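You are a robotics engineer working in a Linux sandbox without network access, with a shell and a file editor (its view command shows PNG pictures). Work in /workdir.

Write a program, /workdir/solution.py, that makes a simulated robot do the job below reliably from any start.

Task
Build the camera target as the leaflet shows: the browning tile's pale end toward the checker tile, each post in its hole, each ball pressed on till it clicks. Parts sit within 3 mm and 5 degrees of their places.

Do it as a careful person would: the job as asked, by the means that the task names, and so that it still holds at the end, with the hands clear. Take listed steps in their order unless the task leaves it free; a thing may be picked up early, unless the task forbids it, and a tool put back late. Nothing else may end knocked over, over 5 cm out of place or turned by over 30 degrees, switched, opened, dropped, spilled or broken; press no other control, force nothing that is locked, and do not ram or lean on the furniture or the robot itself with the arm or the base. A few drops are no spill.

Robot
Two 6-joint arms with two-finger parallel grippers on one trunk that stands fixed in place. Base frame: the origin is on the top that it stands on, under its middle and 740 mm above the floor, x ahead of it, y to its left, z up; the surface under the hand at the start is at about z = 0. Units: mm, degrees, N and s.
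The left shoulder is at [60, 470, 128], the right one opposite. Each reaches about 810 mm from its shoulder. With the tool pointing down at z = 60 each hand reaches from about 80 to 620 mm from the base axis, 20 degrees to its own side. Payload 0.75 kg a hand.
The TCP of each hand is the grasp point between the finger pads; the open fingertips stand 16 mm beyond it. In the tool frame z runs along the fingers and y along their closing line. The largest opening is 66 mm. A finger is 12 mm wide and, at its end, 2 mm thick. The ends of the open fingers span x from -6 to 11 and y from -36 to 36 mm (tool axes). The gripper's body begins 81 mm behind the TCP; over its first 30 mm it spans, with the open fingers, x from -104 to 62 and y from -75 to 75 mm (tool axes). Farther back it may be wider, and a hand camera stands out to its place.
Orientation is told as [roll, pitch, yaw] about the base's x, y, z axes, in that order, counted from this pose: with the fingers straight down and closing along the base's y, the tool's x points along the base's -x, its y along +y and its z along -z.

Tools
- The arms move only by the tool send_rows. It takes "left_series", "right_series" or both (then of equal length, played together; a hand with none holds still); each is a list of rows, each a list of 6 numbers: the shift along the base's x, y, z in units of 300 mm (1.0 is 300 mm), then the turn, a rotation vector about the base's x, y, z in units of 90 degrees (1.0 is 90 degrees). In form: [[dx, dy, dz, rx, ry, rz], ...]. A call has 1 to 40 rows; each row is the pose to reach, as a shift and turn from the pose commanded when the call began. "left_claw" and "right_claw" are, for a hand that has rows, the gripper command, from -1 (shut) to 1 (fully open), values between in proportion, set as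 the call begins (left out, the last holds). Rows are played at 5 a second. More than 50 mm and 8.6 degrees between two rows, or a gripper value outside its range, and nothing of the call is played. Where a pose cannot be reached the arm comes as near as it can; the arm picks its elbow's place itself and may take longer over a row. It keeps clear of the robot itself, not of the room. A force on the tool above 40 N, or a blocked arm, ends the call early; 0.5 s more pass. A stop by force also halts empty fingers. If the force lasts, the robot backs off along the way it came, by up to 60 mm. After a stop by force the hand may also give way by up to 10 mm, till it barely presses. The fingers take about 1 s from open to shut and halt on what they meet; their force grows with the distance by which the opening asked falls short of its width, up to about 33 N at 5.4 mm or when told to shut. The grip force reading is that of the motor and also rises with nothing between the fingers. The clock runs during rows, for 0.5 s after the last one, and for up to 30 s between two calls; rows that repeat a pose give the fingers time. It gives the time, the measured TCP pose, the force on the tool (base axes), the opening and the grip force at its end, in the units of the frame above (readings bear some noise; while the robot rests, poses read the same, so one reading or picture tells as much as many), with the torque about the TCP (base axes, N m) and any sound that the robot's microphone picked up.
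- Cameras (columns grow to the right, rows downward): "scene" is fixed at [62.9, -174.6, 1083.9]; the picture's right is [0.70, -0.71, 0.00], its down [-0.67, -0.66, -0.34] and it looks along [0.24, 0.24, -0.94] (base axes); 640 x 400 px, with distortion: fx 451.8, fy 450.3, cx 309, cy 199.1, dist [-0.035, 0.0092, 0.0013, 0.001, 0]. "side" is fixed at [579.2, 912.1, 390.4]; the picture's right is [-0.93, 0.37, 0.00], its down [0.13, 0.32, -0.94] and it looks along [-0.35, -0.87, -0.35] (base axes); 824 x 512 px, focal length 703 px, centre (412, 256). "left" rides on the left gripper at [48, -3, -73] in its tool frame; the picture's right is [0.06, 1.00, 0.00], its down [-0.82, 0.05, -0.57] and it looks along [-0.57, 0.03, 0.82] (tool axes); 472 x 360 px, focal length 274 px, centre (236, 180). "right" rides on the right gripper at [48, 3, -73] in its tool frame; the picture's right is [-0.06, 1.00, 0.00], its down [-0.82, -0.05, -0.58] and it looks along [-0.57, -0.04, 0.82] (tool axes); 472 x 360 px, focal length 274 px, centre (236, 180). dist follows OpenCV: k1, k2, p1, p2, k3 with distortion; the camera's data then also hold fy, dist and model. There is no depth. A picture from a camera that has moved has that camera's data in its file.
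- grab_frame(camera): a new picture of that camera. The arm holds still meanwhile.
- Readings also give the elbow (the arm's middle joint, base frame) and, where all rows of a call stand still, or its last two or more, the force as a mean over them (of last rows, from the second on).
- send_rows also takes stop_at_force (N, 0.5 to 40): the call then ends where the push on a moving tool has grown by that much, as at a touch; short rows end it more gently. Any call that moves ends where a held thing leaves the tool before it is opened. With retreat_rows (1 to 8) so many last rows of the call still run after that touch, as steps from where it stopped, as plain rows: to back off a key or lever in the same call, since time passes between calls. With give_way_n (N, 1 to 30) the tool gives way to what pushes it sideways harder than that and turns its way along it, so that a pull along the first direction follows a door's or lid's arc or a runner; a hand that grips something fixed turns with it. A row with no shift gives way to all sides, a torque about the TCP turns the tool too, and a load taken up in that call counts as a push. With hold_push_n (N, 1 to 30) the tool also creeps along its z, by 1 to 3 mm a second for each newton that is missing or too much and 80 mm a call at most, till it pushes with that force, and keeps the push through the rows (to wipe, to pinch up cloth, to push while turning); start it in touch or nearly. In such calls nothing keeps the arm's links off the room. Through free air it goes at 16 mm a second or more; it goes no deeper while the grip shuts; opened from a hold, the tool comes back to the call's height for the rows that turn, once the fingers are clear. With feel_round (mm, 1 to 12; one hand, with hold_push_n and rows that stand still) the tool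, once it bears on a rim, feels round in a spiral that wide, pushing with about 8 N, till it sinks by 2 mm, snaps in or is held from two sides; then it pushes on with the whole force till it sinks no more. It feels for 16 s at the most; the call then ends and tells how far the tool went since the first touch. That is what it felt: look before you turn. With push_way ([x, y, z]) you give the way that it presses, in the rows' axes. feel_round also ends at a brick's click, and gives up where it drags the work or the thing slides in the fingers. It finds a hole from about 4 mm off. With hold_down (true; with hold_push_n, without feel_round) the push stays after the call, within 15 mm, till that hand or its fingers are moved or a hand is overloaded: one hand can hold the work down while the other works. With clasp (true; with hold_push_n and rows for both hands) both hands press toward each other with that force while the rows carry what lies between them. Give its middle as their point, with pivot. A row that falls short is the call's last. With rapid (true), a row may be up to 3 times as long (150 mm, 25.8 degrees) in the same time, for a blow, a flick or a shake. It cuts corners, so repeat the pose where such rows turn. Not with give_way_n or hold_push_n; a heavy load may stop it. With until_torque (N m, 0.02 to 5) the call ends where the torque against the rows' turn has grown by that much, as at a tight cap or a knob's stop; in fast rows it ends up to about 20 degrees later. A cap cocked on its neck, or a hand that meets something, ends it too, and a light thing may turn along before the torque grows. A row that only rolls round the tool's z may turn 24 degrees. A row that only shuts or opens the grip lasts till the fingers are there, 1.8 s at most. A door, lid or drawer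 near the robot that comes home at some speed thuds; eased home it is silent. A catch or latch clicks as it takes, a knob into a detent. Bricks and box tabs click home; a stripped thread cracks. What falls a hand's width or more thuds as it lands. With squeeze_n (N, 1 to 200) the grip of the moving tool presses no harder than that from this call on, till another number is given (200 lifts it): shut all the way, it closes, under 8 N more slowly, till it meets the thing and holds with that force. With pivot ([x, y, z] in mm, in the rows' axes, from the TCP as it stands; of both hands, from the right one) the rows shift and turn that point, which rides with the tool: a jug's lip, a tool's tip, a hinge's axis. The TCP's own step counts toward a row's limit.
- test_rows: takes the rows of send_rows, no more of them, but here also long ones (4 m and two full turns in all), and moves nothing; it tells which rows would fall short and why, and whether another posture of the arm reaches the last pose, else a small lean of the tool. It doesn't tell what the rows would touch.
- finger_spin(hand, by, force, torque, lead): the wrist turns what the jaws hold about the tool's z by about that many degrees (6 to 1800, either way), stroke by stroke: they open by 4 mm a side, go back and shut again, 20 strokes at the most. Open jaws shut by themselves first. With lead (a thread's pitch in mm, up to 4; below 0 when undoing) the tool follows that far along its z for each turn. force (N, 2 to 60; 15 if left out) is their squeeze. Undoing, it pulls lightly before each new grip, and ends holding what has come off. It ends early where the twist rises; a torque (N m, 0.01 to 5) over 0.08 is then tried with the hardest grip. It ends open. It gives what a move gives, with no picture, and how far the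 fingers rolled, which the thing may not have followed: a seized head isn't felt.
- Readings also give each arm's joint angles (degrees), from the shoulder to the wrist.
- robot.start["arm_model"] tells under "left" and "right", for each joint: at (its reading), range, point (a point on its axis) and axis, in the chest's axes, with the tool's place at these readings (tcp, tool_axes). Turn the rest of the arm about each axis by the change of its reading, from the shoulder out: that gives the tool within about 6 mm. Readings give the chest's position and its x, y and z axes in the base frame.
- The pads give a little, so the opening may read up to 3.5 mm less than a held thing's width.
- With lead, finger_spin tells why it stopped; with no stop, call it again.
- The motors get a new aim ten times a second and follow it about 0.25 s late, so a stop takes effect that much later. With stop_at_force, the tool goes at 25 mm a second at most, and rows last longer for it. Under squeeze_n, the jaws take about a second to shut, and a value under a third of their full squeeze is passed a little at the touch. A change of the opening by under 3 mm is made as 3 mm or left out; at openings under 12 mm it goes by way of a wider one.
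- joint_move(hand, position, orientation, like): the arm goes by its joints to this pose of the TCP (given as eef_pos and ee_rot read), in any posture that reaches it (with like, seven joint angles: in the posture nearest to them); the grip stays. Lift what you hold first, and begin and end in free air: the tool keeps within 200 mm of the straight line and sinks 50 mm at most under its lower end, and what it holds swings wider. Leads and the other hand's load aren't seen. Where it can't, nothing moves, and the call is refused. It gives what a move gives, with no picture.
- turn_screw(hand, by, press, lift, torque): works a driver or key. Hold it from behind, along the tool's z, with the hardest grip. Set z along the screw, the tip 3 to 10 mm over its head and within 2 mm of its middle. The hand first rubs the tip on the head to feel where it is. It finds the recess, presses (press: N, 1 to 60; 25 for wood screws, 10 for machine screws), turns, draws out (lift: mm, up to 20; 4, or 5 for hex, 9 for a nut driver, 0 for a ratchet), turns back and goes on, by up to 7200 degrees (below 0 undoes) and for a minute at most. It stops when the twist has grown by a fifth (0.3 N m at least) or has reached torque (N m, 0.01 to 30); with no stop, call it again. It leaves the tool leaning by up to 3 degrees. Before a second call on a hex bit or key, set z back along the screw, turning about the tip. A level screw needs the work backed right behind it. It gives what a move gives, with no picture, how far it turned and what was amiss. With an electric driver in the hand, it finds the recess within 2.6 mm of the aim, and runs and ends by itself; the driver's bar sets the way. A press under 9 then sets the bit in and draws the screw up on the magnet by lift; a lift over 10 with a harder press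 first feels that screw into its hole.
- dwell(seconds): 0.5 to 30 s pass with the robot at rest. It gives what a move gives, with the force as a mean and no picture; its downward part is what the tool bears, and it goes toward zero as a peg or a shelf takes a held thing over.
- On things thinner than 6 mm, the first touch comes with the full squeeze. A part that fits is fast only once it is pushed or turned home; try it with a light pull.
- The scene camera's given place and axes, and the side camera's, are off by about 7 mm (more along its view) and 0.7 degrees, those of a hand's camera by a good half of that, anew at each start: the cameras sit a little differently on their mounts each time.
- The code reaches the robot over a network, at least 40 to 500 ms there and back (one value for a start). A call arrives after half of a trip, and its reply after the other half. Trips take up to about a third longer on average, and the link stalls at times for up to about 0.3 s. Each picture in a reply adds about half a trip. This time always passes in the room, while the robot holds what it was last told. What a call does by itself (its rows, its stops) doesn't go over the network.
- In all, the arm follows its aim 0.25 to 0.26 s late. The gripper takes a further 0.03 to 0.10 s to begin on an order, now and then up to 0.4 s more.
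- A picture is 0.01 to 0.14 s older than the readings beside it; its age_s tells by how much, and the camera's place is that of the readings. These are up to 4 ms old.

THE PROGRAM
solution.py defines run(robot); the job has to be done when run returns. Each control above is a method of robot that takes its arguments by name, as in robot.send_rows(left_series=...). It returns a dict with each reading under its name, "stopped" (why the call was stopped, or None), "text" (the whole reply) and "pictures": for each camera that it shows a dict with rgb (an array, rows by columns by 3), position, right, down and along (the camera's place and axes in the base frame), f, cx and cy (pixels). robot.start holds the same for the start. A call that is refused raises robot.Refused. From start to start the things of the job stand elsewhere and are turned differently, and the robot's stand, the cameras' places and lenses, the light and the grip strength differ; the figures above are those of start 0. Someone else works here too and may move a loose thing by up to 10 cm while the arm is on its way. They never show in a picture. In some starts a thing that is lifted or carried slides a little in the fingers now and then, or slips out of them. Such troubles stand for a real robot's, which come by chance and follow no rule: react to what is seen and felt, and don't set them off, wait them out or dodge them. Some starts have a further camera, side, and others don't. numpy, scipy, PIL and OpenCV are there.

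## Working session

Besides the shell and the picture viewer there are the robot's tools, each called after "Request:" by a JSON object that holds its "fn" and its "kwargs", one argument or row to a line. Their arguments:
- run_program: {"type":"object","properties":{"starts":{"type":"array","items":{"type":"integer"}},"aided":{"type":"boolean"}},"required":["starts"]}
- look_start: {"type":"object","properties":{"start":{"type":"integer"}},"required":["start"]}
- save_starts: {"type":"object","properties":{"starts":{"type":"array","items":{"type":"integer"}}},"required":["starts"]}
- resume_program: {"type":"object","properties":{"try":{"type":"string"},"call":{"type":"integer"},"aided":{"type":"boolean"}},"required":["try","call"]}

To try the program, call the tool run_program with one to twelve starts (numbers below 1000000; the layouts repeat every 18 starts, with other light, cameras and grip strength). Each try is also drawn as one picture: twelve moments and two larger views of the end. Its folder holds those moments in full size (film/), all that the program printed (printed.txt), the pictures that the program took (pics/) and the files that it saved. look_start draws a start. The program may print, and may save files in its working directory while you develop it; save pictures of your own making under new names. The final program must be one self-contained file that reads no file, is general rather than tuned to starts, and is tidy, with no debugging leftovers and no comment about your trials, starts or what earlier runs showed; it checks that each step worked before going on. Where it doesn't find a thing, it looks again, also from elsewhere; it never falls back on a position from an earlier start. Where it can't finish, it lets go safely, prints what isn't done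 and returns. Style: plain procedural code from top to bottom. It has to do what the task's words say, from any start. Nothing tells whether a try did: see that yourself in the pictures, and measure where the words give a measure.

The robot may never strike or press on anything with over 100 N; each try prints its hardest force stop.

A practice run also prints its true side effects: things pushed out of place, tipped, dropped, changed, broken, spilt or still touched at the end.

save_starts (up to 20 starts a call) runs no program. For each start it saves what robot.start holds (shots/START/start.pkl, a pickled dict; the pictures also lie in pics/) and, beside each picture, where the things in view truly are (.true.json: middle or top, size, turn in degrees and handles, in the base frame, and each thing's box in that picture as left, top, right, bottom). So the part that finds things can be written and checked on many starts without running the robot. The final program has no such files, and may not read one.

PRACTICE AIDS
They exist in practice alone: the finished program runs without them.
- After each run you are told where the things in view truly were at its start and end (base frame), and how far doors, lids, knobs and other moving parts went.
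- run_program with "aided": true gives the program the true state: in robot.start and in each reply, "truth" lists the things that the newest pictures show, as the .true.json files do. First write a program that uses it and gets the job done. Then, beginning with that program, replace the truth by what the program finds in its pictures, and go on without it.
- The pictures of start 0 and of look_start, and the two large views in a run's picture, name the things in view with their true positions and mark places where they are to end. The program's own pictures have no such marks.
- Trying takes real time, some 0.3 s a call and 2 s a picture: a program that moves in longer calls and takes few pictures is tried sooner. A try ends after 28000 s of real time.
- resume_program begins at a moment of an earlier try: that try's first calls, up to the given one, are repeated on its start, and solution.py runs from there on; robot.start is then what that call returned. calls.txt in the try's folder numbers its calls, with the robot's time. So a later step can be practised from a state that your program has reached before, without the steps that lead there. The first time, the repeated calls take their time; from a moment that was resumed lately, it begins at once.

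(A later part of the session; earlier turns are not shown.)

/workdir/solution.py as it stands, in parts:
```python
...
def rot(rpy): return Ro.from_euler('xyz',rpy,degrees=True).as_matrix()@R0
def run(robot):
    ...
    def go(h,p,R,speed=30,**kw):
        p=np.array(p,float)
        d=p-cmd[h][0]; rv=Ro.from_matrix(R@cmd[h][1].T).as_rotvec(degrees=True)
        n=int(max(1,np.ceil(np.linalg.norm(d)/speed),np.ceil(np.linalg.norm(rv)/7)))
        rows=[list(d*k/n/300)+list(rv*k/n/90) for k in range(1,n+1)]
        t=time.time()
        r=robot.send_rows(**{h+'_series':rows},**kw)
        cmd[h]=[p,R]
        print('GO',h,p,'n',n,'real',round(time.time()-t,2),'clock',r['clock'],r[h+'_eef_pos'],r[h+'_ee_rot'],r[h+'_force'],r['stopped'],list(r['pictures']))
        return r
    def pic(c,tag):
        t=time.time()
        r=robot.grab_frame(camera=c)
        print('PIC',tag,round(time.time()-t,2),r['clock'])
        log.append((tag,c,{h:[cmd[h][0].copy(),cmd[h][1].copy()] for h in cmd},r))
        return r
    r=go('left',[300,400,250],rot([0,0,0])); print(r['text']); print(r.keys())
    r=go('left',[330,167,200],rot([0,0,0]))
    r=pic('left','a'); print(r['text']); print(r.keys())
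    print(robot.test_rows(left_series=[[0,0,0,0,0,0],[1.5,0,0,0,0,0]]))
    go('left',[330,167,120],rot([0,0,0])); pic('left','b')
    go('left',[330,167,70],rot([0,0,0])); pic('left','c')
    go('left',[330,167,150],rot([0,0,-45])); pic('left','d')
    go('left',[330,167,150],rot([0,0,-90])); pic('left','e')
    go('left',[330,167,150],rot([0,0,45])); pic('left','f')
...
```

Request:
{"fn": "run_program", "kwargs": {
  "starts": [9],
  "aided": true
}}

```text
start 9: the program crashed; ended at 4 s after 3 calls; force stops 0; side effects: none; picture: runs/003_start9/film.png
truly, at the start (base frame, mm): target plate middle [353.0, 167.0, 13.0], turned -90.0 degrees; checker tile middle [212.0, -79.0, 8.0], turned -72.0 degrees; browning tile middle [194.0, -304.0, 8.0], turned 24.0 degrees; red post middle [269.0, 448.0, 13.0], turned -3.0 degrees; blue post middle [502.0, 459.0, 51.0], turned -81.0 degrees; green post middle [299.0, 617.0, 44.0], turned -57.0 degrees; yellow post middle [454.0, 369.0, 36.0], turned -16.0 degrees; purple post middle [454.0, 527.0, 29.0], turned 122.0 degrees; marker ball middle [176.0, -202.0, 14.0], turned 117.0 degrees; marker ball middle [163.0, 151.0, 14.0], turned 131.0 degrees; marker ball middle [389.0, 14.0, 14.0], turned -113.0 degrees; marker ball middle [434.0, -48.0, 14.0], turned 112.0 degrees; marker ball middle [415.0, -198.0, 14.0], turned 97.0 degrees; post block middle [350.0, 430.0, 10.0], turned -90.0 degrees; peg strip middle [300.0, -150.0, 7.0], turned -90.0 degrees; leaflet middle [608.0, -128.0, 133.0], turned -89.0 degrees
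truly, at the end (base frame, mm): target plate middle [353.0, 167.0, 13.0], turned -90.0 degrees; checker tile middle [212.0, -79.0, 8.0], turned -72.0 degrees; browning tile middle [194.0, -304.0, 8.0], turned 24.0 degrees; red post middle [269.0, 448.0, 13.0], turned -3.0 degrees; blue post middle [502.0, 459.0, 51.0], turned -81.0 degrees; green post middle [299.0, 617.0, 44.0], turned -57.0 degrees; yellow post middle [454.0, 369.0, 36.0], turned -16.0 degrees; purple post middle [454.0, 527.0, 29.0], turned 122.0 degrees; marker ball middle [176.0, -202.0, 14.0], turned 117.0 degrees; marker ball middle [163.0, 151.0, 14.0], turned 131.0 degrees; marker ball middle [389.0, 14.0, 14.0], turned -113.0 degrees; marker ball middle [434.0, -48.0, 14.0], turned 112.0 degrees; marker ball middle [415.0, -198.0, 14.0], turned 97.0 degrees; post block middle [350.0, 430.0, 10.0], turned -90.0 degrees; peg strip middle [300.0, -150.0, 7.0], turned -90.0 degrees; leaflet middle [608.0, -128.0, 133.0], turned -89.0 degrees
['Refused', 'start'] 3.13.15 (main, Aug  5 2026, 12:25:43) [GCC 15.3.0] 2
GO left [300. 400. 250.] n 4 real 1.85 clock 1.5 [299.5, 400.9, 252.5] [0.0, 0.1, -0.2] [6.9, -1.1, 4.9] None []
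clock: 1.5
left_eef_pos: [299.5, 400.9, 252.5]
left_ee_rot: [0.0, 0.1, -0.2]
left_force: [6.9, -1.1, 4.9]
left_ft_torque: [-0.02, 0.09, -0.11]
left_grip_width: 66.0
left_grasp_force: 0.0
left_joint angles: [16.0, -20.5, 0.0, 106.3, 0.0, 94.4, 15.8]
left_elbow: [13.1, 484.1, 429.9]
right_eef_pos: [394.9, -469.7, 202.3]
right_ee_rot: [0.1, 1.0, 0.2]
right_force: [-3.2, -0.4, -1.0]
right_ft_torque: [0.04, -0.06, -0.01]
right_grip_width: 66.0
right_grasp_force: 0.0
right_joint angles: [0.0, -3.7, 0.0, 99.3, 0.0, 85.5, -0.3]
right_elbow: [99.9, -470.1, 431.0]
left joints allow a turn about the tool's z of: [190.0, -150.0]
chest position: [0.2, -0.3, 127.9]
chest axes: [[1.0, 0.0, 0.0], [0.0, 1.0, 0.0], [0.0, 0.0, 1.0]]
dict_keys(['stopped', 'text', 'clock', 'left_eef_pos', 'left_ee_rot', 'left_force', 'left_ft_torque', 'left_grip_width', 'left_grasp_force', 'left_joint angles', 'left_elbow', 'right_eef_pos', 'right_ee_rot', 'right_force', 'right_ft_torque', 'right_grip_width', 'right_grasp_force', 'right_joint angles', 'right_elbow', "left joints allow a turn about the tool's z of", 'chest position', 'chest axes', 'truth', 'pictures'])
GO left [330. 167. 200.] n 9 real 2.46 clock 3.9 [326.3, 173.5, 196.1] [0.9, 0.2, -0.2] [-6.4, 8.0, -3.8] None []
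Traceback (most recent call last):
  File "solution.py", line 28, in run
    r=pic('left','a'); print(r['text']); print(r.keys())
  File "solution.py", line 23, in pic
    print('PIC',tag,round(time.time()-t,2),r['clock'])
                                           ~^^^^^^^^^
KeyError: 'clock'
```

```bash
cd /workdir; python3 - <<'E'
s=open('solution.py').read()
s=s.replace("print('PIC',tag,round(time.time()-t,2),r['clock'])","print('PIC',tag,round(time.time()-t,2))")
s=s.replace("for h in cmd},r))","for h in cmd},r,last[0]))")
s=s.replace("        cmd[h]=[p,R]\n","        cmd[h]=[p,R]; last[0]=r\n")
s=s.replace("    log=[]\n","    log=[]; last=[None]\n")
s=s.replace("r=go('left',[300,400,250],rot([0,0,0])); print(r['text']); print(r.keys())","r=go('left',[300,400,250],rot([0,0,0]))")
open('solution.py','w').write(s)
E
```

```text
(no output)
```

Request:
{"fn": "run_program", "kwargs": {
  "starts": [9],
  "aided": true
}}

```text
start 9: the program ran to its end; ended at 51 s after 45 calls; force stops 0; side effects: none; picture: runs/004_start9/film.png
truly, at the start (base frame, mm): target plate middle [353.0, 167.0, 13.0], turned -90.0 degrees; checker tile middle [212.0, -79.0, 8.0], turned -72.0 degrees; browning tile middle [194.0, -304.0, 8.0], turned 24.0 degrees; red post middle [269.0, 448.0, 13.0], turned -3.0 degrees; blue post middle [502.0, 459.0, 51.0], turned -81.0 degrees; green post middle [299.0, 617.0, 44.0], turned -57.0 degrees; yellow post middle [454.0, 369.0, 36.0], turned -16.0 degrees; purple post middle [454.0, 527.0, 29.0], turned 122.0 degrees; marker ball middle [176.0, -202.0, 14.0], turned 117.0 degrees; marker ball middle [163.0, 151.0, 14.0], turned 131.0 degrees; marker ball middle [389.0, 14.0, 14.0], turned -113.0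 degrees; marker ball middle [434.0, -48.0, 14.0], turned 112.0 degrees; marker ball middle [415.0, -198.0, 14.0], turned 97.0 degrees; post block middle [350.0, 430.0, 10.0], turned -90.0 degrees; peg strip middle [300.0, -150.0, 7.0], turned -90.0 degrees; leaflet middle [608.0, -128.0, 133.0], turned -89.0 degrees
truly, at the end (base frame, mm): target plate middle [353.0, 167.0, 13.0], turned -90.0 degrees; checker tile middle [212.0, -79.0, 8.0], turned -72.0 degrees; browning tile middle [194.0, -304.0, 8.0], turned 24.0 degrees; red post middle [269.0, 448.0, 13.0], turned -3.0 degrees; blue post middle [502.0, 459.0, 51.0], turned -81.0 degrees; green post middle [299.0, 617.0, 44.0], turned -57.0 degrees; yellow post middle [454.0, 369.0, 36.0], turned -16.0 degrees; purple post middle [454.0, 527.0, 29.0], turned 122.0 degrees; marker ball middle [176.0, -202.0, 14.0], turned 117.0 degrees; marker ball middle [163.0, 151.0, 14.0], turned 131.0 degrees; marker ball middle [389.0, 14.0, 14.0], turned -113.0 degrees; marker ball middle [434.0, -48.0, 14.0], turned 112.0 degrees; marker ball middle [415.0, -198.0, 14.0], turned 97.0 degrees; peg strip middle [300.0, -150.0, 7.0], turned -90.0 degrees; post block middle [350.0, 430.0, 10.0], turned -90.0 degrees; leaflet middle [608.0, -128.0, 133.0], turned -89.0 degrees
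 167. 150.] n 7 real 2.15 clock 11.2 [325.5, 169.0, 141.2] [-1.5, 0.7, -89.6] [-4.4, 3.1, -4.2] None []
PIC e 1.48
GO left [330. 167. 150.] n 20 real 5.3 clock 16.0 [327.9, 171.3, 144.3] [1.7, -1.1, 44.6] [-4.9, 7.1, -3.7] None []
PIC f 1.19
GO left [330. 167. 150.] n 7 real 3.1 clock 18.2 [328.1, 168.7, 144.7] [1.3, 0.3, 0.5] [1.2, -1.2, -1.6] None []
GO left [400. 167. 150.] n 4 real 2.11 clock 19.6 [395.7, 168.5, 145.1] [1.2, 24.9, 0.8] [-12.4, 8.5, -2.5] None []
PIC g 1.05
GO left [454. 369. 150.] n 7 real 2.53 clock 21.9 [453.2, 369.3, 143.0] [0.3, 1.0, 0.1] [10.0, -3.3, 1.4] None []
PIC h 1.06
GO left [430. 369. 110.] n 3 real 1.51 clock 23.3 [429.0, 370.1, 106.1] [0.3, -19.0, -0.1] [8.9, -2.0, 0.0] None []
PIC i 1.34
GO left [269. 448. 150.] n 7 real 2.12 clock 25.6 [269.9, 446.3, 151.9] [0.2, -0.5, -0.2] [6.9, -2.5, 1.9] None []
GO left [269. 448.  80.] n 3 real 1.14 clock 26.8 [267.5, 446.8, 84.5] [0.1, -0.8, -0.3] [2.1, -1.1, 3.3] None []
PIC j 1.11
GO left [269. 448.  60.] n 13 real 3.5 clock 30.2 [268.4, 448.6, 64.0] [-0.1, -0.8, 89.6] [1.9, 0.2, 3.3] None []
PIC k 1.36
GO left [269. 448. 200.] n 13 real 3.59 clock 33.6 [265.1, 448.5, 195.8] [0.3, 0.7, 0.7] [-0.2, 0.7, -4.9] None []
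GO right [ 394. -470.  300.] n 4 real 1.98 clock 35.1 [393.9, -470.1, 299.3] [0.0, 0.0, 0.1] [-6.2, -1.1, -5.5] None []
GO right [ 400. -200.  250.] n 10 real 3.15 clock 37.7 [397.8, -202.7, 244.5] [-1.0, -19.7, 0.6] [-6.2, -6.8, -3.6] None []
PIC l 1.41
GO right [ 440. -240.  170.] n 4 real 1.64 clock 39.3 [440.3, -240.5, 171.9] [-0.4, -10.7, -0.3] [0.6, 0.2, 2.9] None []
PIC m 1.12
GO right [ 400. -128.  250.] n 5 real 1.76 clock 41.2 [398.6, -128.5, 246.6] [-1.0, -20.1, 0.5] [-6.7, -7.7, -5.0] None []
PIC n 1.03
GO right [ 300. -128.  200.] n 4 real 1.63 clock 42.8 [302.3, -128.5, 194.6] [-1.5, -0.3, -0.1] [7.1, 8.2, 2.2] None []
GO right [ 176. -202.  100.] n 6 real 2.36 clock 44.6 [178.9, -203.7, 102.0] [-1.1, -0.6, 0.0] [4.0, 6.5, -0.1] None []
GO right [ 176. -202.   50.] n 2 real 1.28 clock 45.7 [177.5, -203.4, 56.9] [-0.3, -1.0, -0.1] [1.5, -0.2, 2.9] None []
PIC o 1.19
GO right [212. -79. 100.] n 5 real 2.04 clock 47.5 [213.5, -85.7, 99.1] [-1.1, -0.3, 17.2] [-2.7, -7.5, -0.6] None []
GO right [212. -79.  50.] n 2 real 1.05 clock 48.5 [214.1, -81.5, 54.1] [-0.6, -0.6, 17.5] [0.7, 0.9, 3.0] None []
PIC p 1.45
GO right [212. -79. 150.] n 4 real 1.89 clock 50.2 [212.3, -83.2, 140.4] [-1.8, 0.3, 17.9] [-0.4, 0.6, -4.6] None []
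PIC q 1.19
PIC s 1.67
PIC t 2.24
```

```bash
cd /workdir; ls -R runs/004_start9 | head -80; head -40 runs/004_start9/printed.txt | cut -c1-1500; cat runs/004_start9/calls.txt | head -12 | cut -c1-200
python3 - <<'E'
import pickle,numpy as np,cv2
L=pickle.load(open('runs/004_start9/log.pkl','rb'))
ims=[r['pictures'][c]['rgb'] for t,c,cm,r,l in L if c in('left','right')]
ims+= [np.zeros_like(ims[0])]*(20-len(ims))
m=np.vstack([np.hstack(ims[4*j:4*j+4]) for j in range(5)])
cv2.imwrite('tmp/a.png',m[...,::-1])
E
```

```text
runs/004_start9:
calls.txt
film
film.png
log.pkl
pics
printed.txt
solution.py

runs/004_start9/film:
00_0s.png
01_5s.png
02_11s.png
03_18s.png
04_23s.png
05_30s.png
06_30s.png
07_38s.png
08_43s.png
09_49s.png
10_51s.png
11_51s.png

runs/004_start9/pics:
000_left.json
000_left.png
000_right.json
000_right.png
000_scene.json
000_scene.png
000_side.json
000_side.png
003_left.json
003_left.png
007_left.json
007_left.png
009_left.json
009_left.png
011_left.json
011_left.png
014_left.json
014_left.png
016_left.json
016_left.png
020_left.json
020_left.png
022_left.json
022_left.png
025_left.json
025_left.png
028_left.json
028_left.png
031_left.json
031_left.png
036_right.json
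036_right.png
038_right.json
038_right.png
040_right.json
040_right.png
045_right.json
045_right.png
049_right.json
049_right.png
051_right.json
051_right.png
052_scene.json
052_scene.png
053_side.json
053_side.png
['Refused', 'start'] 3.13.15 (main, Aug  5 2026, 12:25:43) [GCC 15.3.0] 2
GO left [300. 400. 250.] n 4 real 2.39 clock 1.4 [299.7, 401.1, 252.3] [0.0, 0.1, -0.2] [7.0, -1.0, 4.9] None []
GO left [330. 167. 200.] n 9 real 3.12 clock 3.9 [325.9, 173.4, 196.5] [0.9, 0.2, -0.3] [-6.4, 8.0, -4.0] None []
PIC a 1.21
taken
dict_keys(['stopped', 'text', 'taken', 'truth', 'pictures'])
{'stopped': None, 'text': 'left hand would fall short: row 2 (row 2: the arm is stretched; short by 265.0 mm and 0.0 degrees; no clear posture reaches the last pose from here)', 'left hand would fall short': 'row 2 (row 2: the arm is stretched; short by 265.0 mm and 0.0 degrees; no clear posture reaches the last pose from here)', 'truth': [{'name': 'target plate', 'centre': [353.0, 167.0, 13.0], 'size': [240.0, 170.0, 26.0], 'yaw': -90.0, 'tilt': 0, 'foot_top_z': [0.0, 26.0]}, {'name': 'checker tile', 'centre': [212.0, -79.0, 8.0], 'size': [70.0, 50.0, 16.0], 'yaw': -72.0, 'tilt': 0, 'foot_top_z': [0.0, 16.0]}, {'name': 'browning tile', 'centre': [194.0, -304.0, 8.0], 'size': [96.0, 36.0, 16.0], 'yaw': 24.0, 'tilt': 0, 'foot_top_z': [0.0, 16.0]}, {'name': 'red post', 'centre': [269.0, 448.0, 13.0], 'size': [33.0, 33.0, 117.0], 'yaw': -3.0, 'tilt': 95, 'foot_top_z': [-9.0, 34.0]}, {'name': 'blue post', 'centre': [502.0, 459.0, 51.0], 'size': [33.0, 33.0, 102.0], 'yaw': -81.0, 'tilt': 0, 'foot_top_z': [0.0, 102.0]}, {'name': 'green post', 'centre': [299.0, 617.0, 44.0], 'size': [33.0, 33.0, 87.0], 'yaw': -57.0, 'tilt': 0, 'foot_top_z': [0.0, 87.0]}, {'name': 'yellow post', 'centre': [454.0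, 369.0, 36.0], 'size': [33.0, 33.0, 72.0], 'yaw': -16.0, 'tilt': 0, 'foot_top_z': [0.0, 72.0]}, {'name': 'purple post', 'centre': [454.0, 527.0, 29.0], 'size': [33.0, 33.0, 58.0], 'yaw': 122.0, 'tilt': 0, 'foot_top_z': [0.0, 58.0]}, {'name': 'marker ball', 'centre': [176.0, -202.0, 14.0], 'si
GO left [330. 167. 120.] n 3 real 1.6 clock 5.5 [329.4, 168.3, 122.5] [0.2, -0.5, -0.3] [2.0, -1.5, 3.6] None []
PIC b 1.6
GO left [330. 167.  70.] n 2 real 1.35 clock 6.7 [329.4, 168.1, 72.0] [0.2, -0.5, -0.2] [2.0, -1.7, 3.2] None []
PIC c 1.02
GO left [330. 167. 150.] n 7 real 3.07 clock 8.9 [325.8, 170.4, 136.5] [0.1, 1.5, -44.6] [-1.3, -0.3, -5.1] None []
PIC d 1.28
GO left [330. 167. 150.] n 7 real 2.15 clock 11.2 [325.5, 169.0, 141.2] [-1.5, 0.7, -89.6] [-4.4, 3.1, -4.2] None []
PIC e 1.48
GO left [330. 167. 150.] n 20 real 5.3 clock 16.0 [327.9, 171.3, 144.3] [1.7, -1.1, 44.6] [-4.9, 7.1, -3.7] None []
PIC f 1.19
GO left [330. 167. 150.] n 7 real 3.1 clock 18.2 [328.1, 168.7, 144.7] [1.3, 0.3, 0.5] [1.2, -1.2, -1.6] None []
GO left [400. 167. 150.] n 4 real 2.11 clock 19.6 [395.7, 168.5, 145.1] [1.2, 24.9, 0.8] [-12.4, 8.5, -2.5] None []
PIC g 1.05
GO left [454. 369. 150.] n 7 real 2.53 clock 21.9 [453.2, 369.3, 143.0] [0.3, 1.0, 0.1] [10.0, -3.3, 1.4] None []
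PIC h 1.06
GO left [430. 369. 110.] n 3 real 1.51 clock 23.3 [429.0, 370.1, 106.1] [0.3, -19.0, -0.1] [8.9, -2.0, 0.0] None []
PIC i 1.34
GO left [269. 448. 150.] n 7 real 2.12 clock 25.6 [269.9, 446.3, 151.9] [0.2, -0.5, -0.2] [6.9, -2.5, 1.9] None []
GO left [269. 448.  80.] n 3 real 1.14 clock 26.8 [267.5, 446.8, 84.5] [0.1, -0.8, -0.3] [2.1, -1.1, 3.3] None []
PIC j 1.11
GO left [269. 448.  60.] n 13 real 3.5 clock 30.2 [268.4, 448.6, 64.0] [-0.1, -0.8, 89.6] [1.9, 0.2, 3.3] None []
PIC k 1.36
GO left [269. 448. 200.] n 13 real 3.59 clock 33.6 [265.1, 448.5, 195.8] [0.3, 0.7, 0.7] [-0.2, 0.7, -4.9] None []
GO right [ 394. -470.  300.] n 4 real 1.98 clock 35.1 [393.9, -470.1, 299.3] [0.0, 0.0, 0.1] [-6.2, -1.1, -5.5] None []
GO right [ 400. -200.  250.] n 10 real 3.15 clock 37.7 [397.8, -202.7, 244.5] [-1.0, -19.7, 0.6] [-6.2, -6.8, -3.6] None []
PIC l 1.41
GO right [ 440. -240.  170.] n 4 real 1.64 clock 39.3 [440.3, -240.5, 171.9] [-0.4, -10.7, -0.3] [0.6, 0.2, 2.9] None []
PIC m 1.12
GO right [ 400. -128.  250.] n 5 real 1.76 clock 41.2 [398.6, -128.5, 246.6] [-1.0, -20.1, 0.5] [-6.7, -7.7, -5.0] None []
PIC n 1.03
GO right [ 300. -128.  200.] n 4 real 1.63 clock 42.8 [302.3, -128.5, 194.6] [-1.5, -0.3, -0.1] [7.1, 8.2, 2.2] None []
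GO right [ 176. -202.  100.] n 6 real 2.36 clock 44.6 [178.9, -203.7, 102.0] [-1.1, -0.6, 0.0] [4.0, 6.5, -0.1] None []
GO right [ 176. -202.   50.] n 2 real 1.28 clock 45.7 [177.5, -203.4, 56.9] [-0.3, -1.0, -0.1] [1.5, -0.2, 2.9] None []
1 1.4 s send_rows
2 3.9 s send_rows
3 4.0 s grab_frame
4 4.2 s test_rows
5 5.5 s send_rows
6 5.6 s grab_frame
7 6.7 s send_rows
8 6.8 s grab_frame
9 8.9 s send_rows
10 9.1 s grab_frame
11 11.2 s send_rows
12 11.3 s grab_frame
```

View /workdir/tmp/a.png

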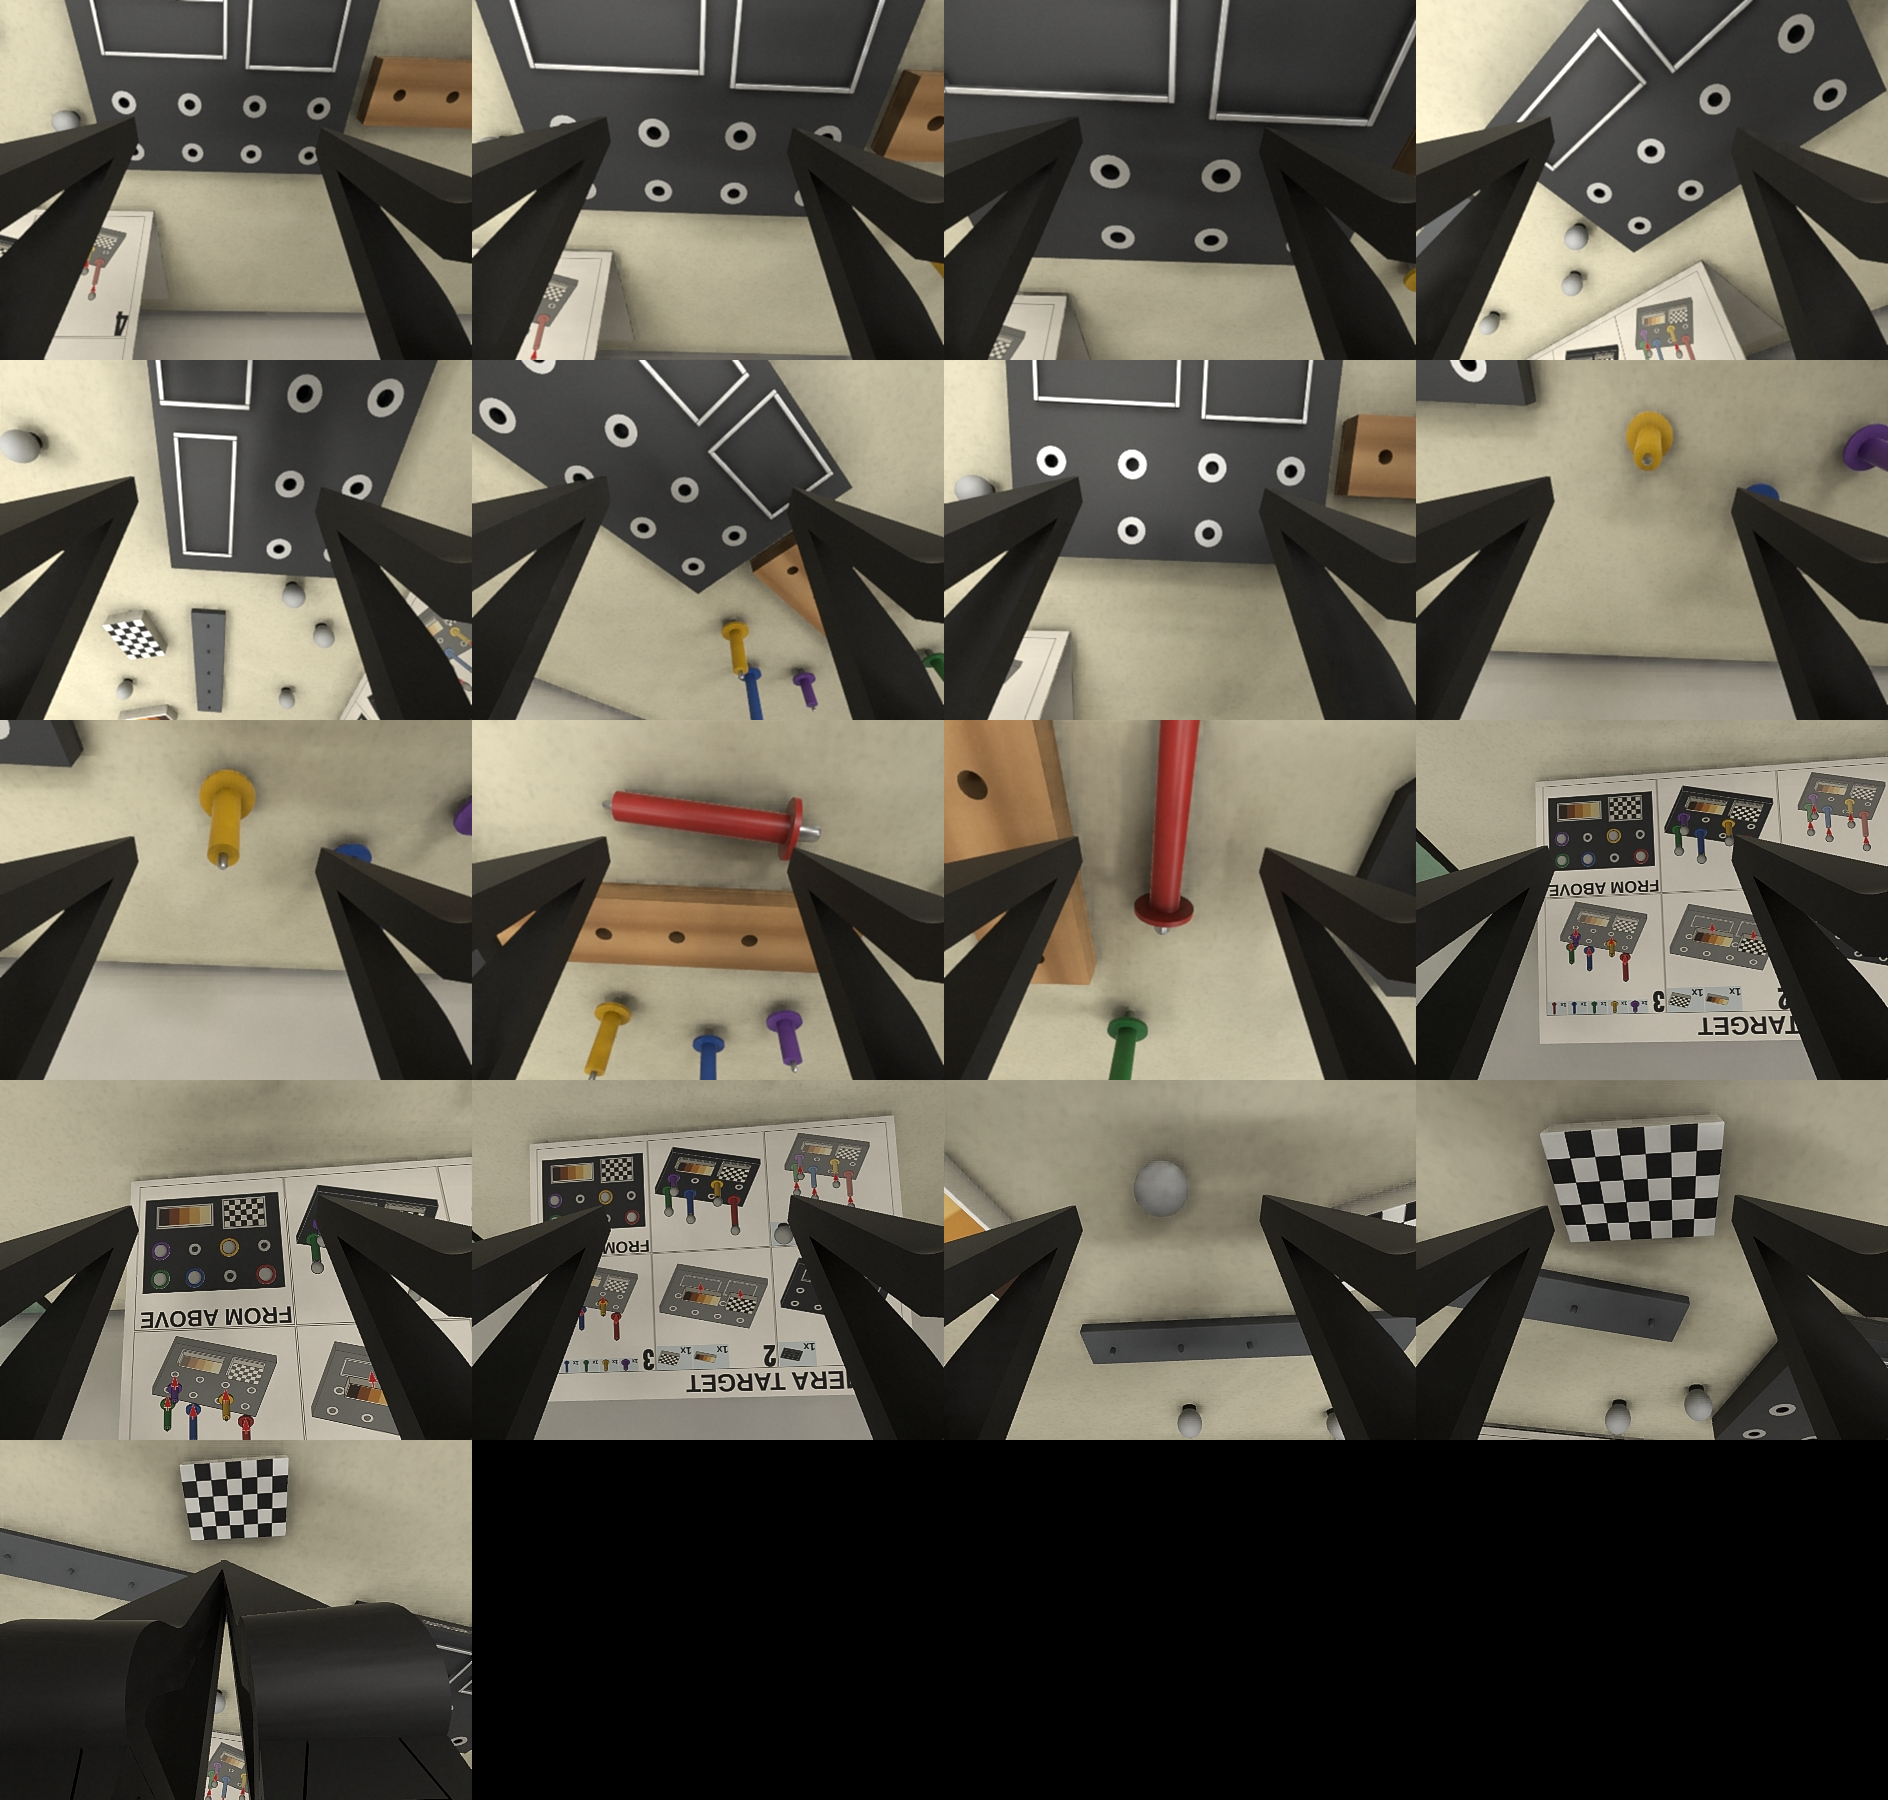

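```bash
cd /workdir; python3 - <<'E'
import pickle,numpy as np,cv2
L=pickle.load(open('runs/004_start9/log.pkl','rb'))
I={t:r['pictures'][c]['rgb'] for t,c,cm,r,l in L}
z=lambda im,f:cv2.resize(im,None,fx=f,fy=f,interpolation=cv2.INTER_CUBIC)
a=z(I['c'][40:280,120:440],3)
b=z(I['j'][40:280,100:420],3)
c=z(I['m'][90:330,100:420][::-1,::-1],3)
d=z(I['i'][20:260,100:420],3)
m=np.vstack([np.hstack([a,b]),np.hstack([c,d])])
cv2.imwrite('tmp/a.png',m[...,::-1])
E
```

```text
(no output)
```

View /workdir/tmp/a.png

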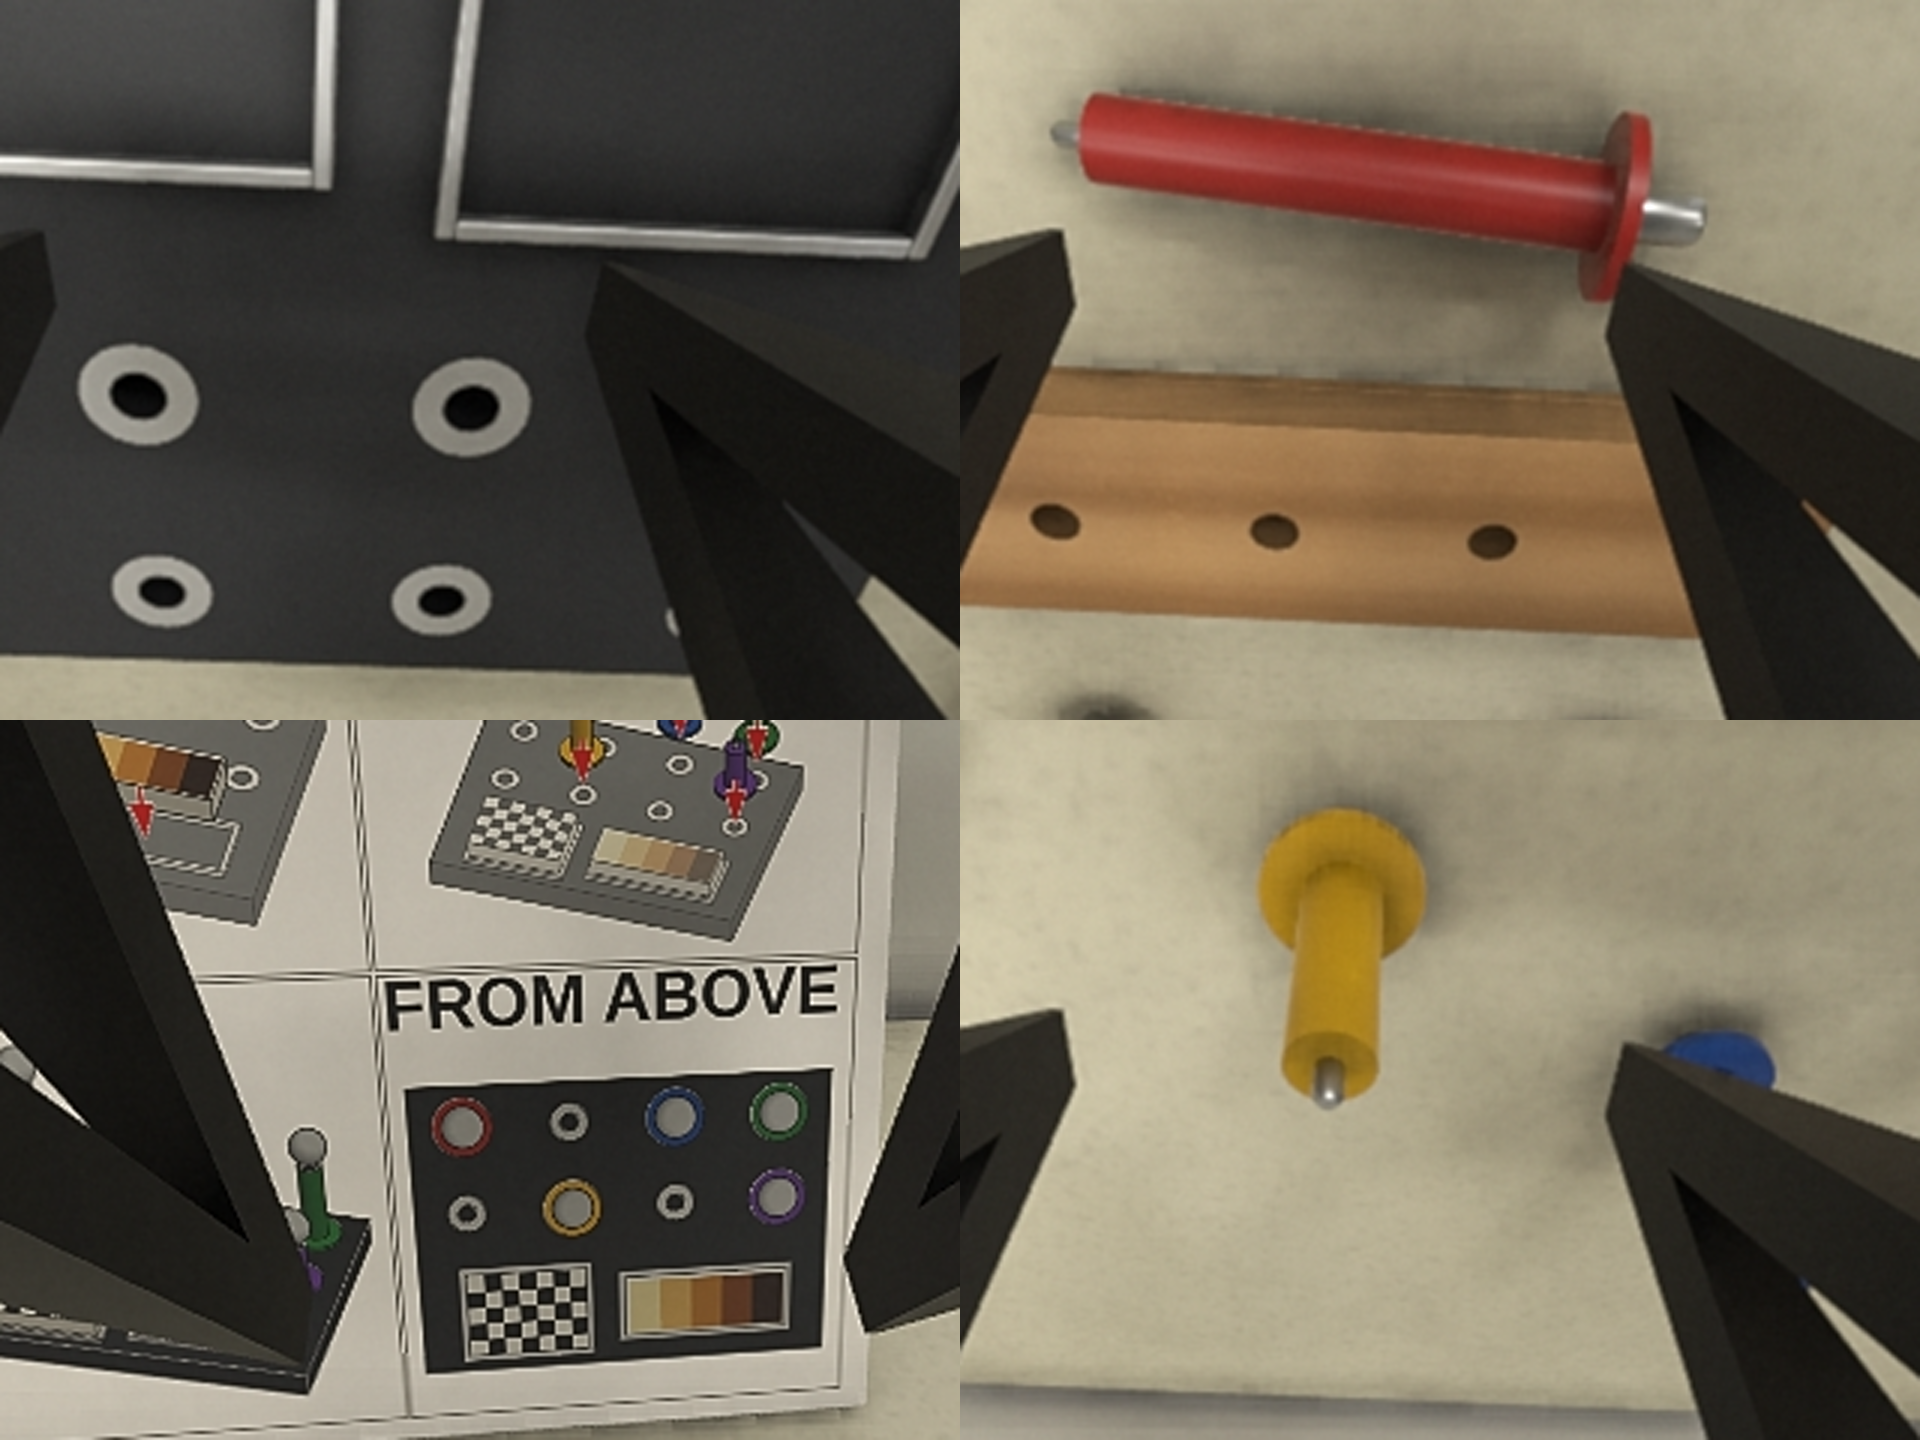

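```bash
cd /workdir; cat > dev/base.py <<'E'
import numpy as np, cv2, pickle
from scipy.spatial.transform import Rotation as Ro
from scipy import ndimage as ndi
from scipy.optimize import least_squares
np.set_printoptions(precision=2,suppress=True,linewidth=170)
R0=np.diag([-1.,1,-1])
def rot(rpy): return Ro.from_euler('xyz',rpy,degrees=True).as_matrix()@R0
def rv(v): return Ro.from_rotvec(np.asarray(v,float),degrees=True).as_matrix()
def vr(R): return Ro.from_matrix(R).as_rotvec(degrees=True)
def Rz(a):
    c,s=np.cos(np.radians(a)),np.sin(np.radians(a)); return np.array([[c,-s,0],[s,c,0],[0,0,1.]])
def Ry(a):
    c,s=np.cos(np.radians(a)),np.sin(np.radians(a)); return np.array([[c,0,s],[0,1.,0],[-s,0,c]])
def T(R,p):
    M=np.eye(4);M[:3,:3]=R;M[:3,3]=p;return M
def ap(M,P): return np.asarray(P,float)@M[:3,:3].T+M[:3,3]
inv=np.linalg.inv
def camT(p):
    R=np.array([p['right'],p['down'],p['along']]).T
    u,_,v=np.linalg.svd(R)
    return T(u@v,p['position'])
def proj(p,Pc):
    x=Pc[...,0]/Pc[...,2];y=Pc[...,1]/Pc[...,2]
    if 'dist' in p:
        k1,k2,p1,p2,k3=p['dist'];r=x*x+y*y;g=1+r*(k1+r*(k2+r*k3))
        x,y=x*g+2*p1*x*y+p2*(r+2*x*x),y*g+p1*(r+2*y*y)+2*p2*x*y
    return np.stack([p['f']*x+p['cx']-.5,p.get('fy',p['f'])*y+p['cy']-.5],-1)
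SG={'left':-1,'right':1}
def fk(h,q):
    s=SG[h]
    R=Rz(s*q[0])@Ry(q[1]);p=np.array([60,-470.*s,128])+R@[59.6,0,300]
    R=R@Ry(q[2]);p=p+R@[0,0,300]
    R=R@Rz(s*q[3])@Ry(q[4]);p=p+R@[0,0,199.7]
    return T(R@Rz(s*q[5]),p)
def q6(r,h): return np.array(r[h+'_joint angles'])[[0,1,3,4,5,6]]
def ik(h,M,q0):
    def f(q):
        N=fk(h,q);return np.r_[N[:3,3]-M[:3,3],3*vr(N[:3,:3]@M[:3,:3].T)]
    return least_squares(f,q0).x
def pose(r,h): return T(rot(r[h+'_ee_rot']),r[h+'_eef_pos'])
def show(name,ims,cols,f=1):
    ims=[cv2.resize(i,None,fx=f,fy=f,interpolation=cv2.INTER_CUBIC) if f!=1 else i for i in ims]
    H=max(i.shape[0] for i in ims);W=max(i.shape[1] for i in ims)
    ims=[np.pad(i,((0,H-i.shape[0]),(0,W-i.shape[1]),(0,0))) for i in ims]
    ims+= [np.zeros_like(ims[0])]*(-len(ims)%cols)
    cv2.imwrite(name,np.vstack([np.hstack(ims[j:j+cols]) for j in range(0,len(ims),cols)])[...,::-1])
def rectify(p,M,x0,x1,y0,y1,z,res):
    # M: plane frame -> camera
    X,Y=np.meshgrid(np.arange(x0,x1,res),np.arange(y1,y0,-res))
    uv=proj(p,ap(M,np.stack([X,Y,X*0+z],-1))).astype(np.float32)
    return cv2.remap(p['rgb'],uv[...,0],uv[...,1],cv2.INTER_CUBIC)
E
cat > tmp/t1.py <<'E'
import sys;sys.path.insert(0,'dev')
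from base import *
L=pickle.load(open('runs/004_start9/log.pkl','rb'))
for t,c,cm,r,l in L:
    if c not in SG: continue
    q=q6(l,c);M=pose(l,c);F=fk(c,q)
    C=inv(M)@camT(r['pictures'][c])
    qc=ik(c,T(cm[c][1],cm[c][0]),q)
    print(t,'fkerr',F[:3,3]-M[:3,3],'cam',C[:3,3],vr(C[:3,:3]),'q',q,'dq',q-qc)
# rough rectification of the leaflet's top view and of picture a
I={t:r['pictures'][c] for t,c,cm,r,l in L}
src=np.float32([[1365,1088],[1791,1068],[1783,1347],[1387,1374]])-[960,720]
im=cv2.resize(I['m']['rgb'][90:330,100:420][::-1,::-1],None,fx=3,fy=3,interpolation=cv2.INTER_CUBIC)
H=cv2.getPerspectiveTransform(src.astype(np.float32),np.float32([[0,0],[960,0],[960,680],[0,680]]))
a=cv2.warpPerspective(im,H,(960,680))
P=T(Rz(-90),[353,167,26])
b=rectify(I['a'],inv(camT(I['a']))@P,-140,140,-100,100,0,.3)
show('tmp/a.png',[a,b],2)
E
python3 tmp/t1.py
```

```text
a fkerr [-0.4  -0.35  0.37] cam [ 48.04  -2.51 -72.68] [-28.17 -26.39  83.57] q [48.4  8.2 85.6 -0.4 87.  48.1] dq [ 0.1  -0.89  1.8  -0.4  -0.11 -0.2 ]
b fkerr [ 0.18  0.57 -0.4 ] cam [ 48.76  -1.5  -72.73] [-28.13 -26.42  83.58] q [48.4 11.3 95.9 -0.5 72.7 48.3] dq [ 0.1  -0.48  0.26 -0.5   0.12  0.  ]
c fkerr [ 0.02 -0.26  0.09] cam [ 48.36  -1.72 -72.33] [-28.11 -26.46  83.62] q [ 48.5  14.8 101.1  -0.5  63.9  48.5] dq [ 0.2  -0.46  0.25 -0.5   0.01  0.2 ]
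d fkerr [0.17 0.03 0.58] cam [ 48.98  -2.58 -73.35] [-28.04 -26.41  83.73] q [48.4 10.9 93.5  0.  77.1  3.8] dq [ 0.1   0.56  1.77  0.   -0.83  0.5 ]
e fkerr [-0.09  0.04 -0.04] cam [ 48.81  -3.38 -73.05] [-27.98 -26.5   83.92] q [ 48.3  10.9  92.7   0.6  78.  -41.6] dq [0.   0.56 0.97 0.6  0.07 0.1 ]
f fkerr [-0.03  0.03 -0.55] cam [ 47.87  -1.51 -72.91] [-28.11 -26.46  83.5 ] q [48.6 10.9 92.2 -1.  78.7 93.4] dq [ 0.3   0.56  0.47 -1.    0.77  0.1 ]
g fkerr [0.2  0.34 0.16] cam [ 48.43  -2.08 -73.16] [-27.95 -26.41  83.67] q [ 35.9  34.5  58.4  14.3 107.7  38.3] dq [ 0.37 -0.68  2.08 -0.72 -0.97  0.49]
h fkerr [-0.35 -0.17 -0.15] cam [ 48.77  -1.54 -72.37] [-28.15 -26.52  83.73] q [14.4 11.3 91.8  0.  78.  14.4] dq [ 0.02  0.79  0.3  -0.    0.01  0.02]
i fkerr [-0.38 -0.2  -0.45] cam [ 49.22  -1.44 -72.69] [-28.23 -26.53  83.69] q [ 18.4  -1.4 118.1  -8.6  45.7  23.3] dq [-0.11  0.64 -0.1   0.21  0.56 -0.4 ]
j fkerr [0.04 0.16 0.24] cam [ 48.58  -1.53 -72.49] [-28.1  -26.46  83.63] q [  6.5 -22.  140.7  -0.2  60.5   6.3] dq [ 0.49 -1.43  0.11 -0.2   0.53  0.29]
k fkerr [ 0.03 -0.1  -0.1 ] cam [ 46.77  -2.16 -73.06] [-28.1  -26.49  83.57] q [  6.6 -18.6 142.6  -0.9  56.   96.7] dq [ 0.59 -0.68 -0.32 -0.9   1.    0.69]
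l fkerr [-0.26 -0.03 -0.03] cam [ 46.98   2.95 -72.54] [-26.96 -28.7   90.24] q [ 45.    4.4  83.7 -14.7  78.7  45.7] dq [ 0.18 -0.19  1.24 -0.47 -0.11 -0.16]
m fkerr [-0.23 -0.19 -0.27] cam [ 47.57   3.18 -72.62] [-26.96 -28.37  90.2 ] q [33.9 11.2 87.  -6.5 73.3 35.6] dq [ 0.23 -0.27  0.14 -0.73 -0.1   0.69]
n fkerr [0.13 0.05 0.61] cam [ 46.88   3.23 -72.92] [-26.86 -28.66  90.28] q [ 51.9  15.9  67.5 -16.3  84.7  51.4] dq [ 0.37  0.08  0.45 -0.7   0.12  0.1 ]
o fkerr [-0.05  0.07 -0.04] cam [ 47.16   2.84 -72.05] [-26.92 -28.5   90.21] q [ 66.9  -2.5 127.9  -1.2  54.5  67.7] dq [ 0.3  -1.02 -0.39 -1.2   1.31  1.1 ]
p fkerr [0.   0.25 0.29] cam [ 47.32   3.39 -72.24] [-27.01 -28.56  90.13] q [68.8 18.7 98.9 -1.  62.5 51.7] dq [ 0.04 -0.55 -0.07 -1.    0.72  0.94]
q fkerr [ 0.22 -0.08 -0.59] cam [ 47.21   3.05 -73.39] [-26.84 -28.55  90.2 ] q [68.9 13.7 89.  -0.9 79.  51.2] dq [ 0.14  0.8   0.86 -0.9   0.04  0.44]
```

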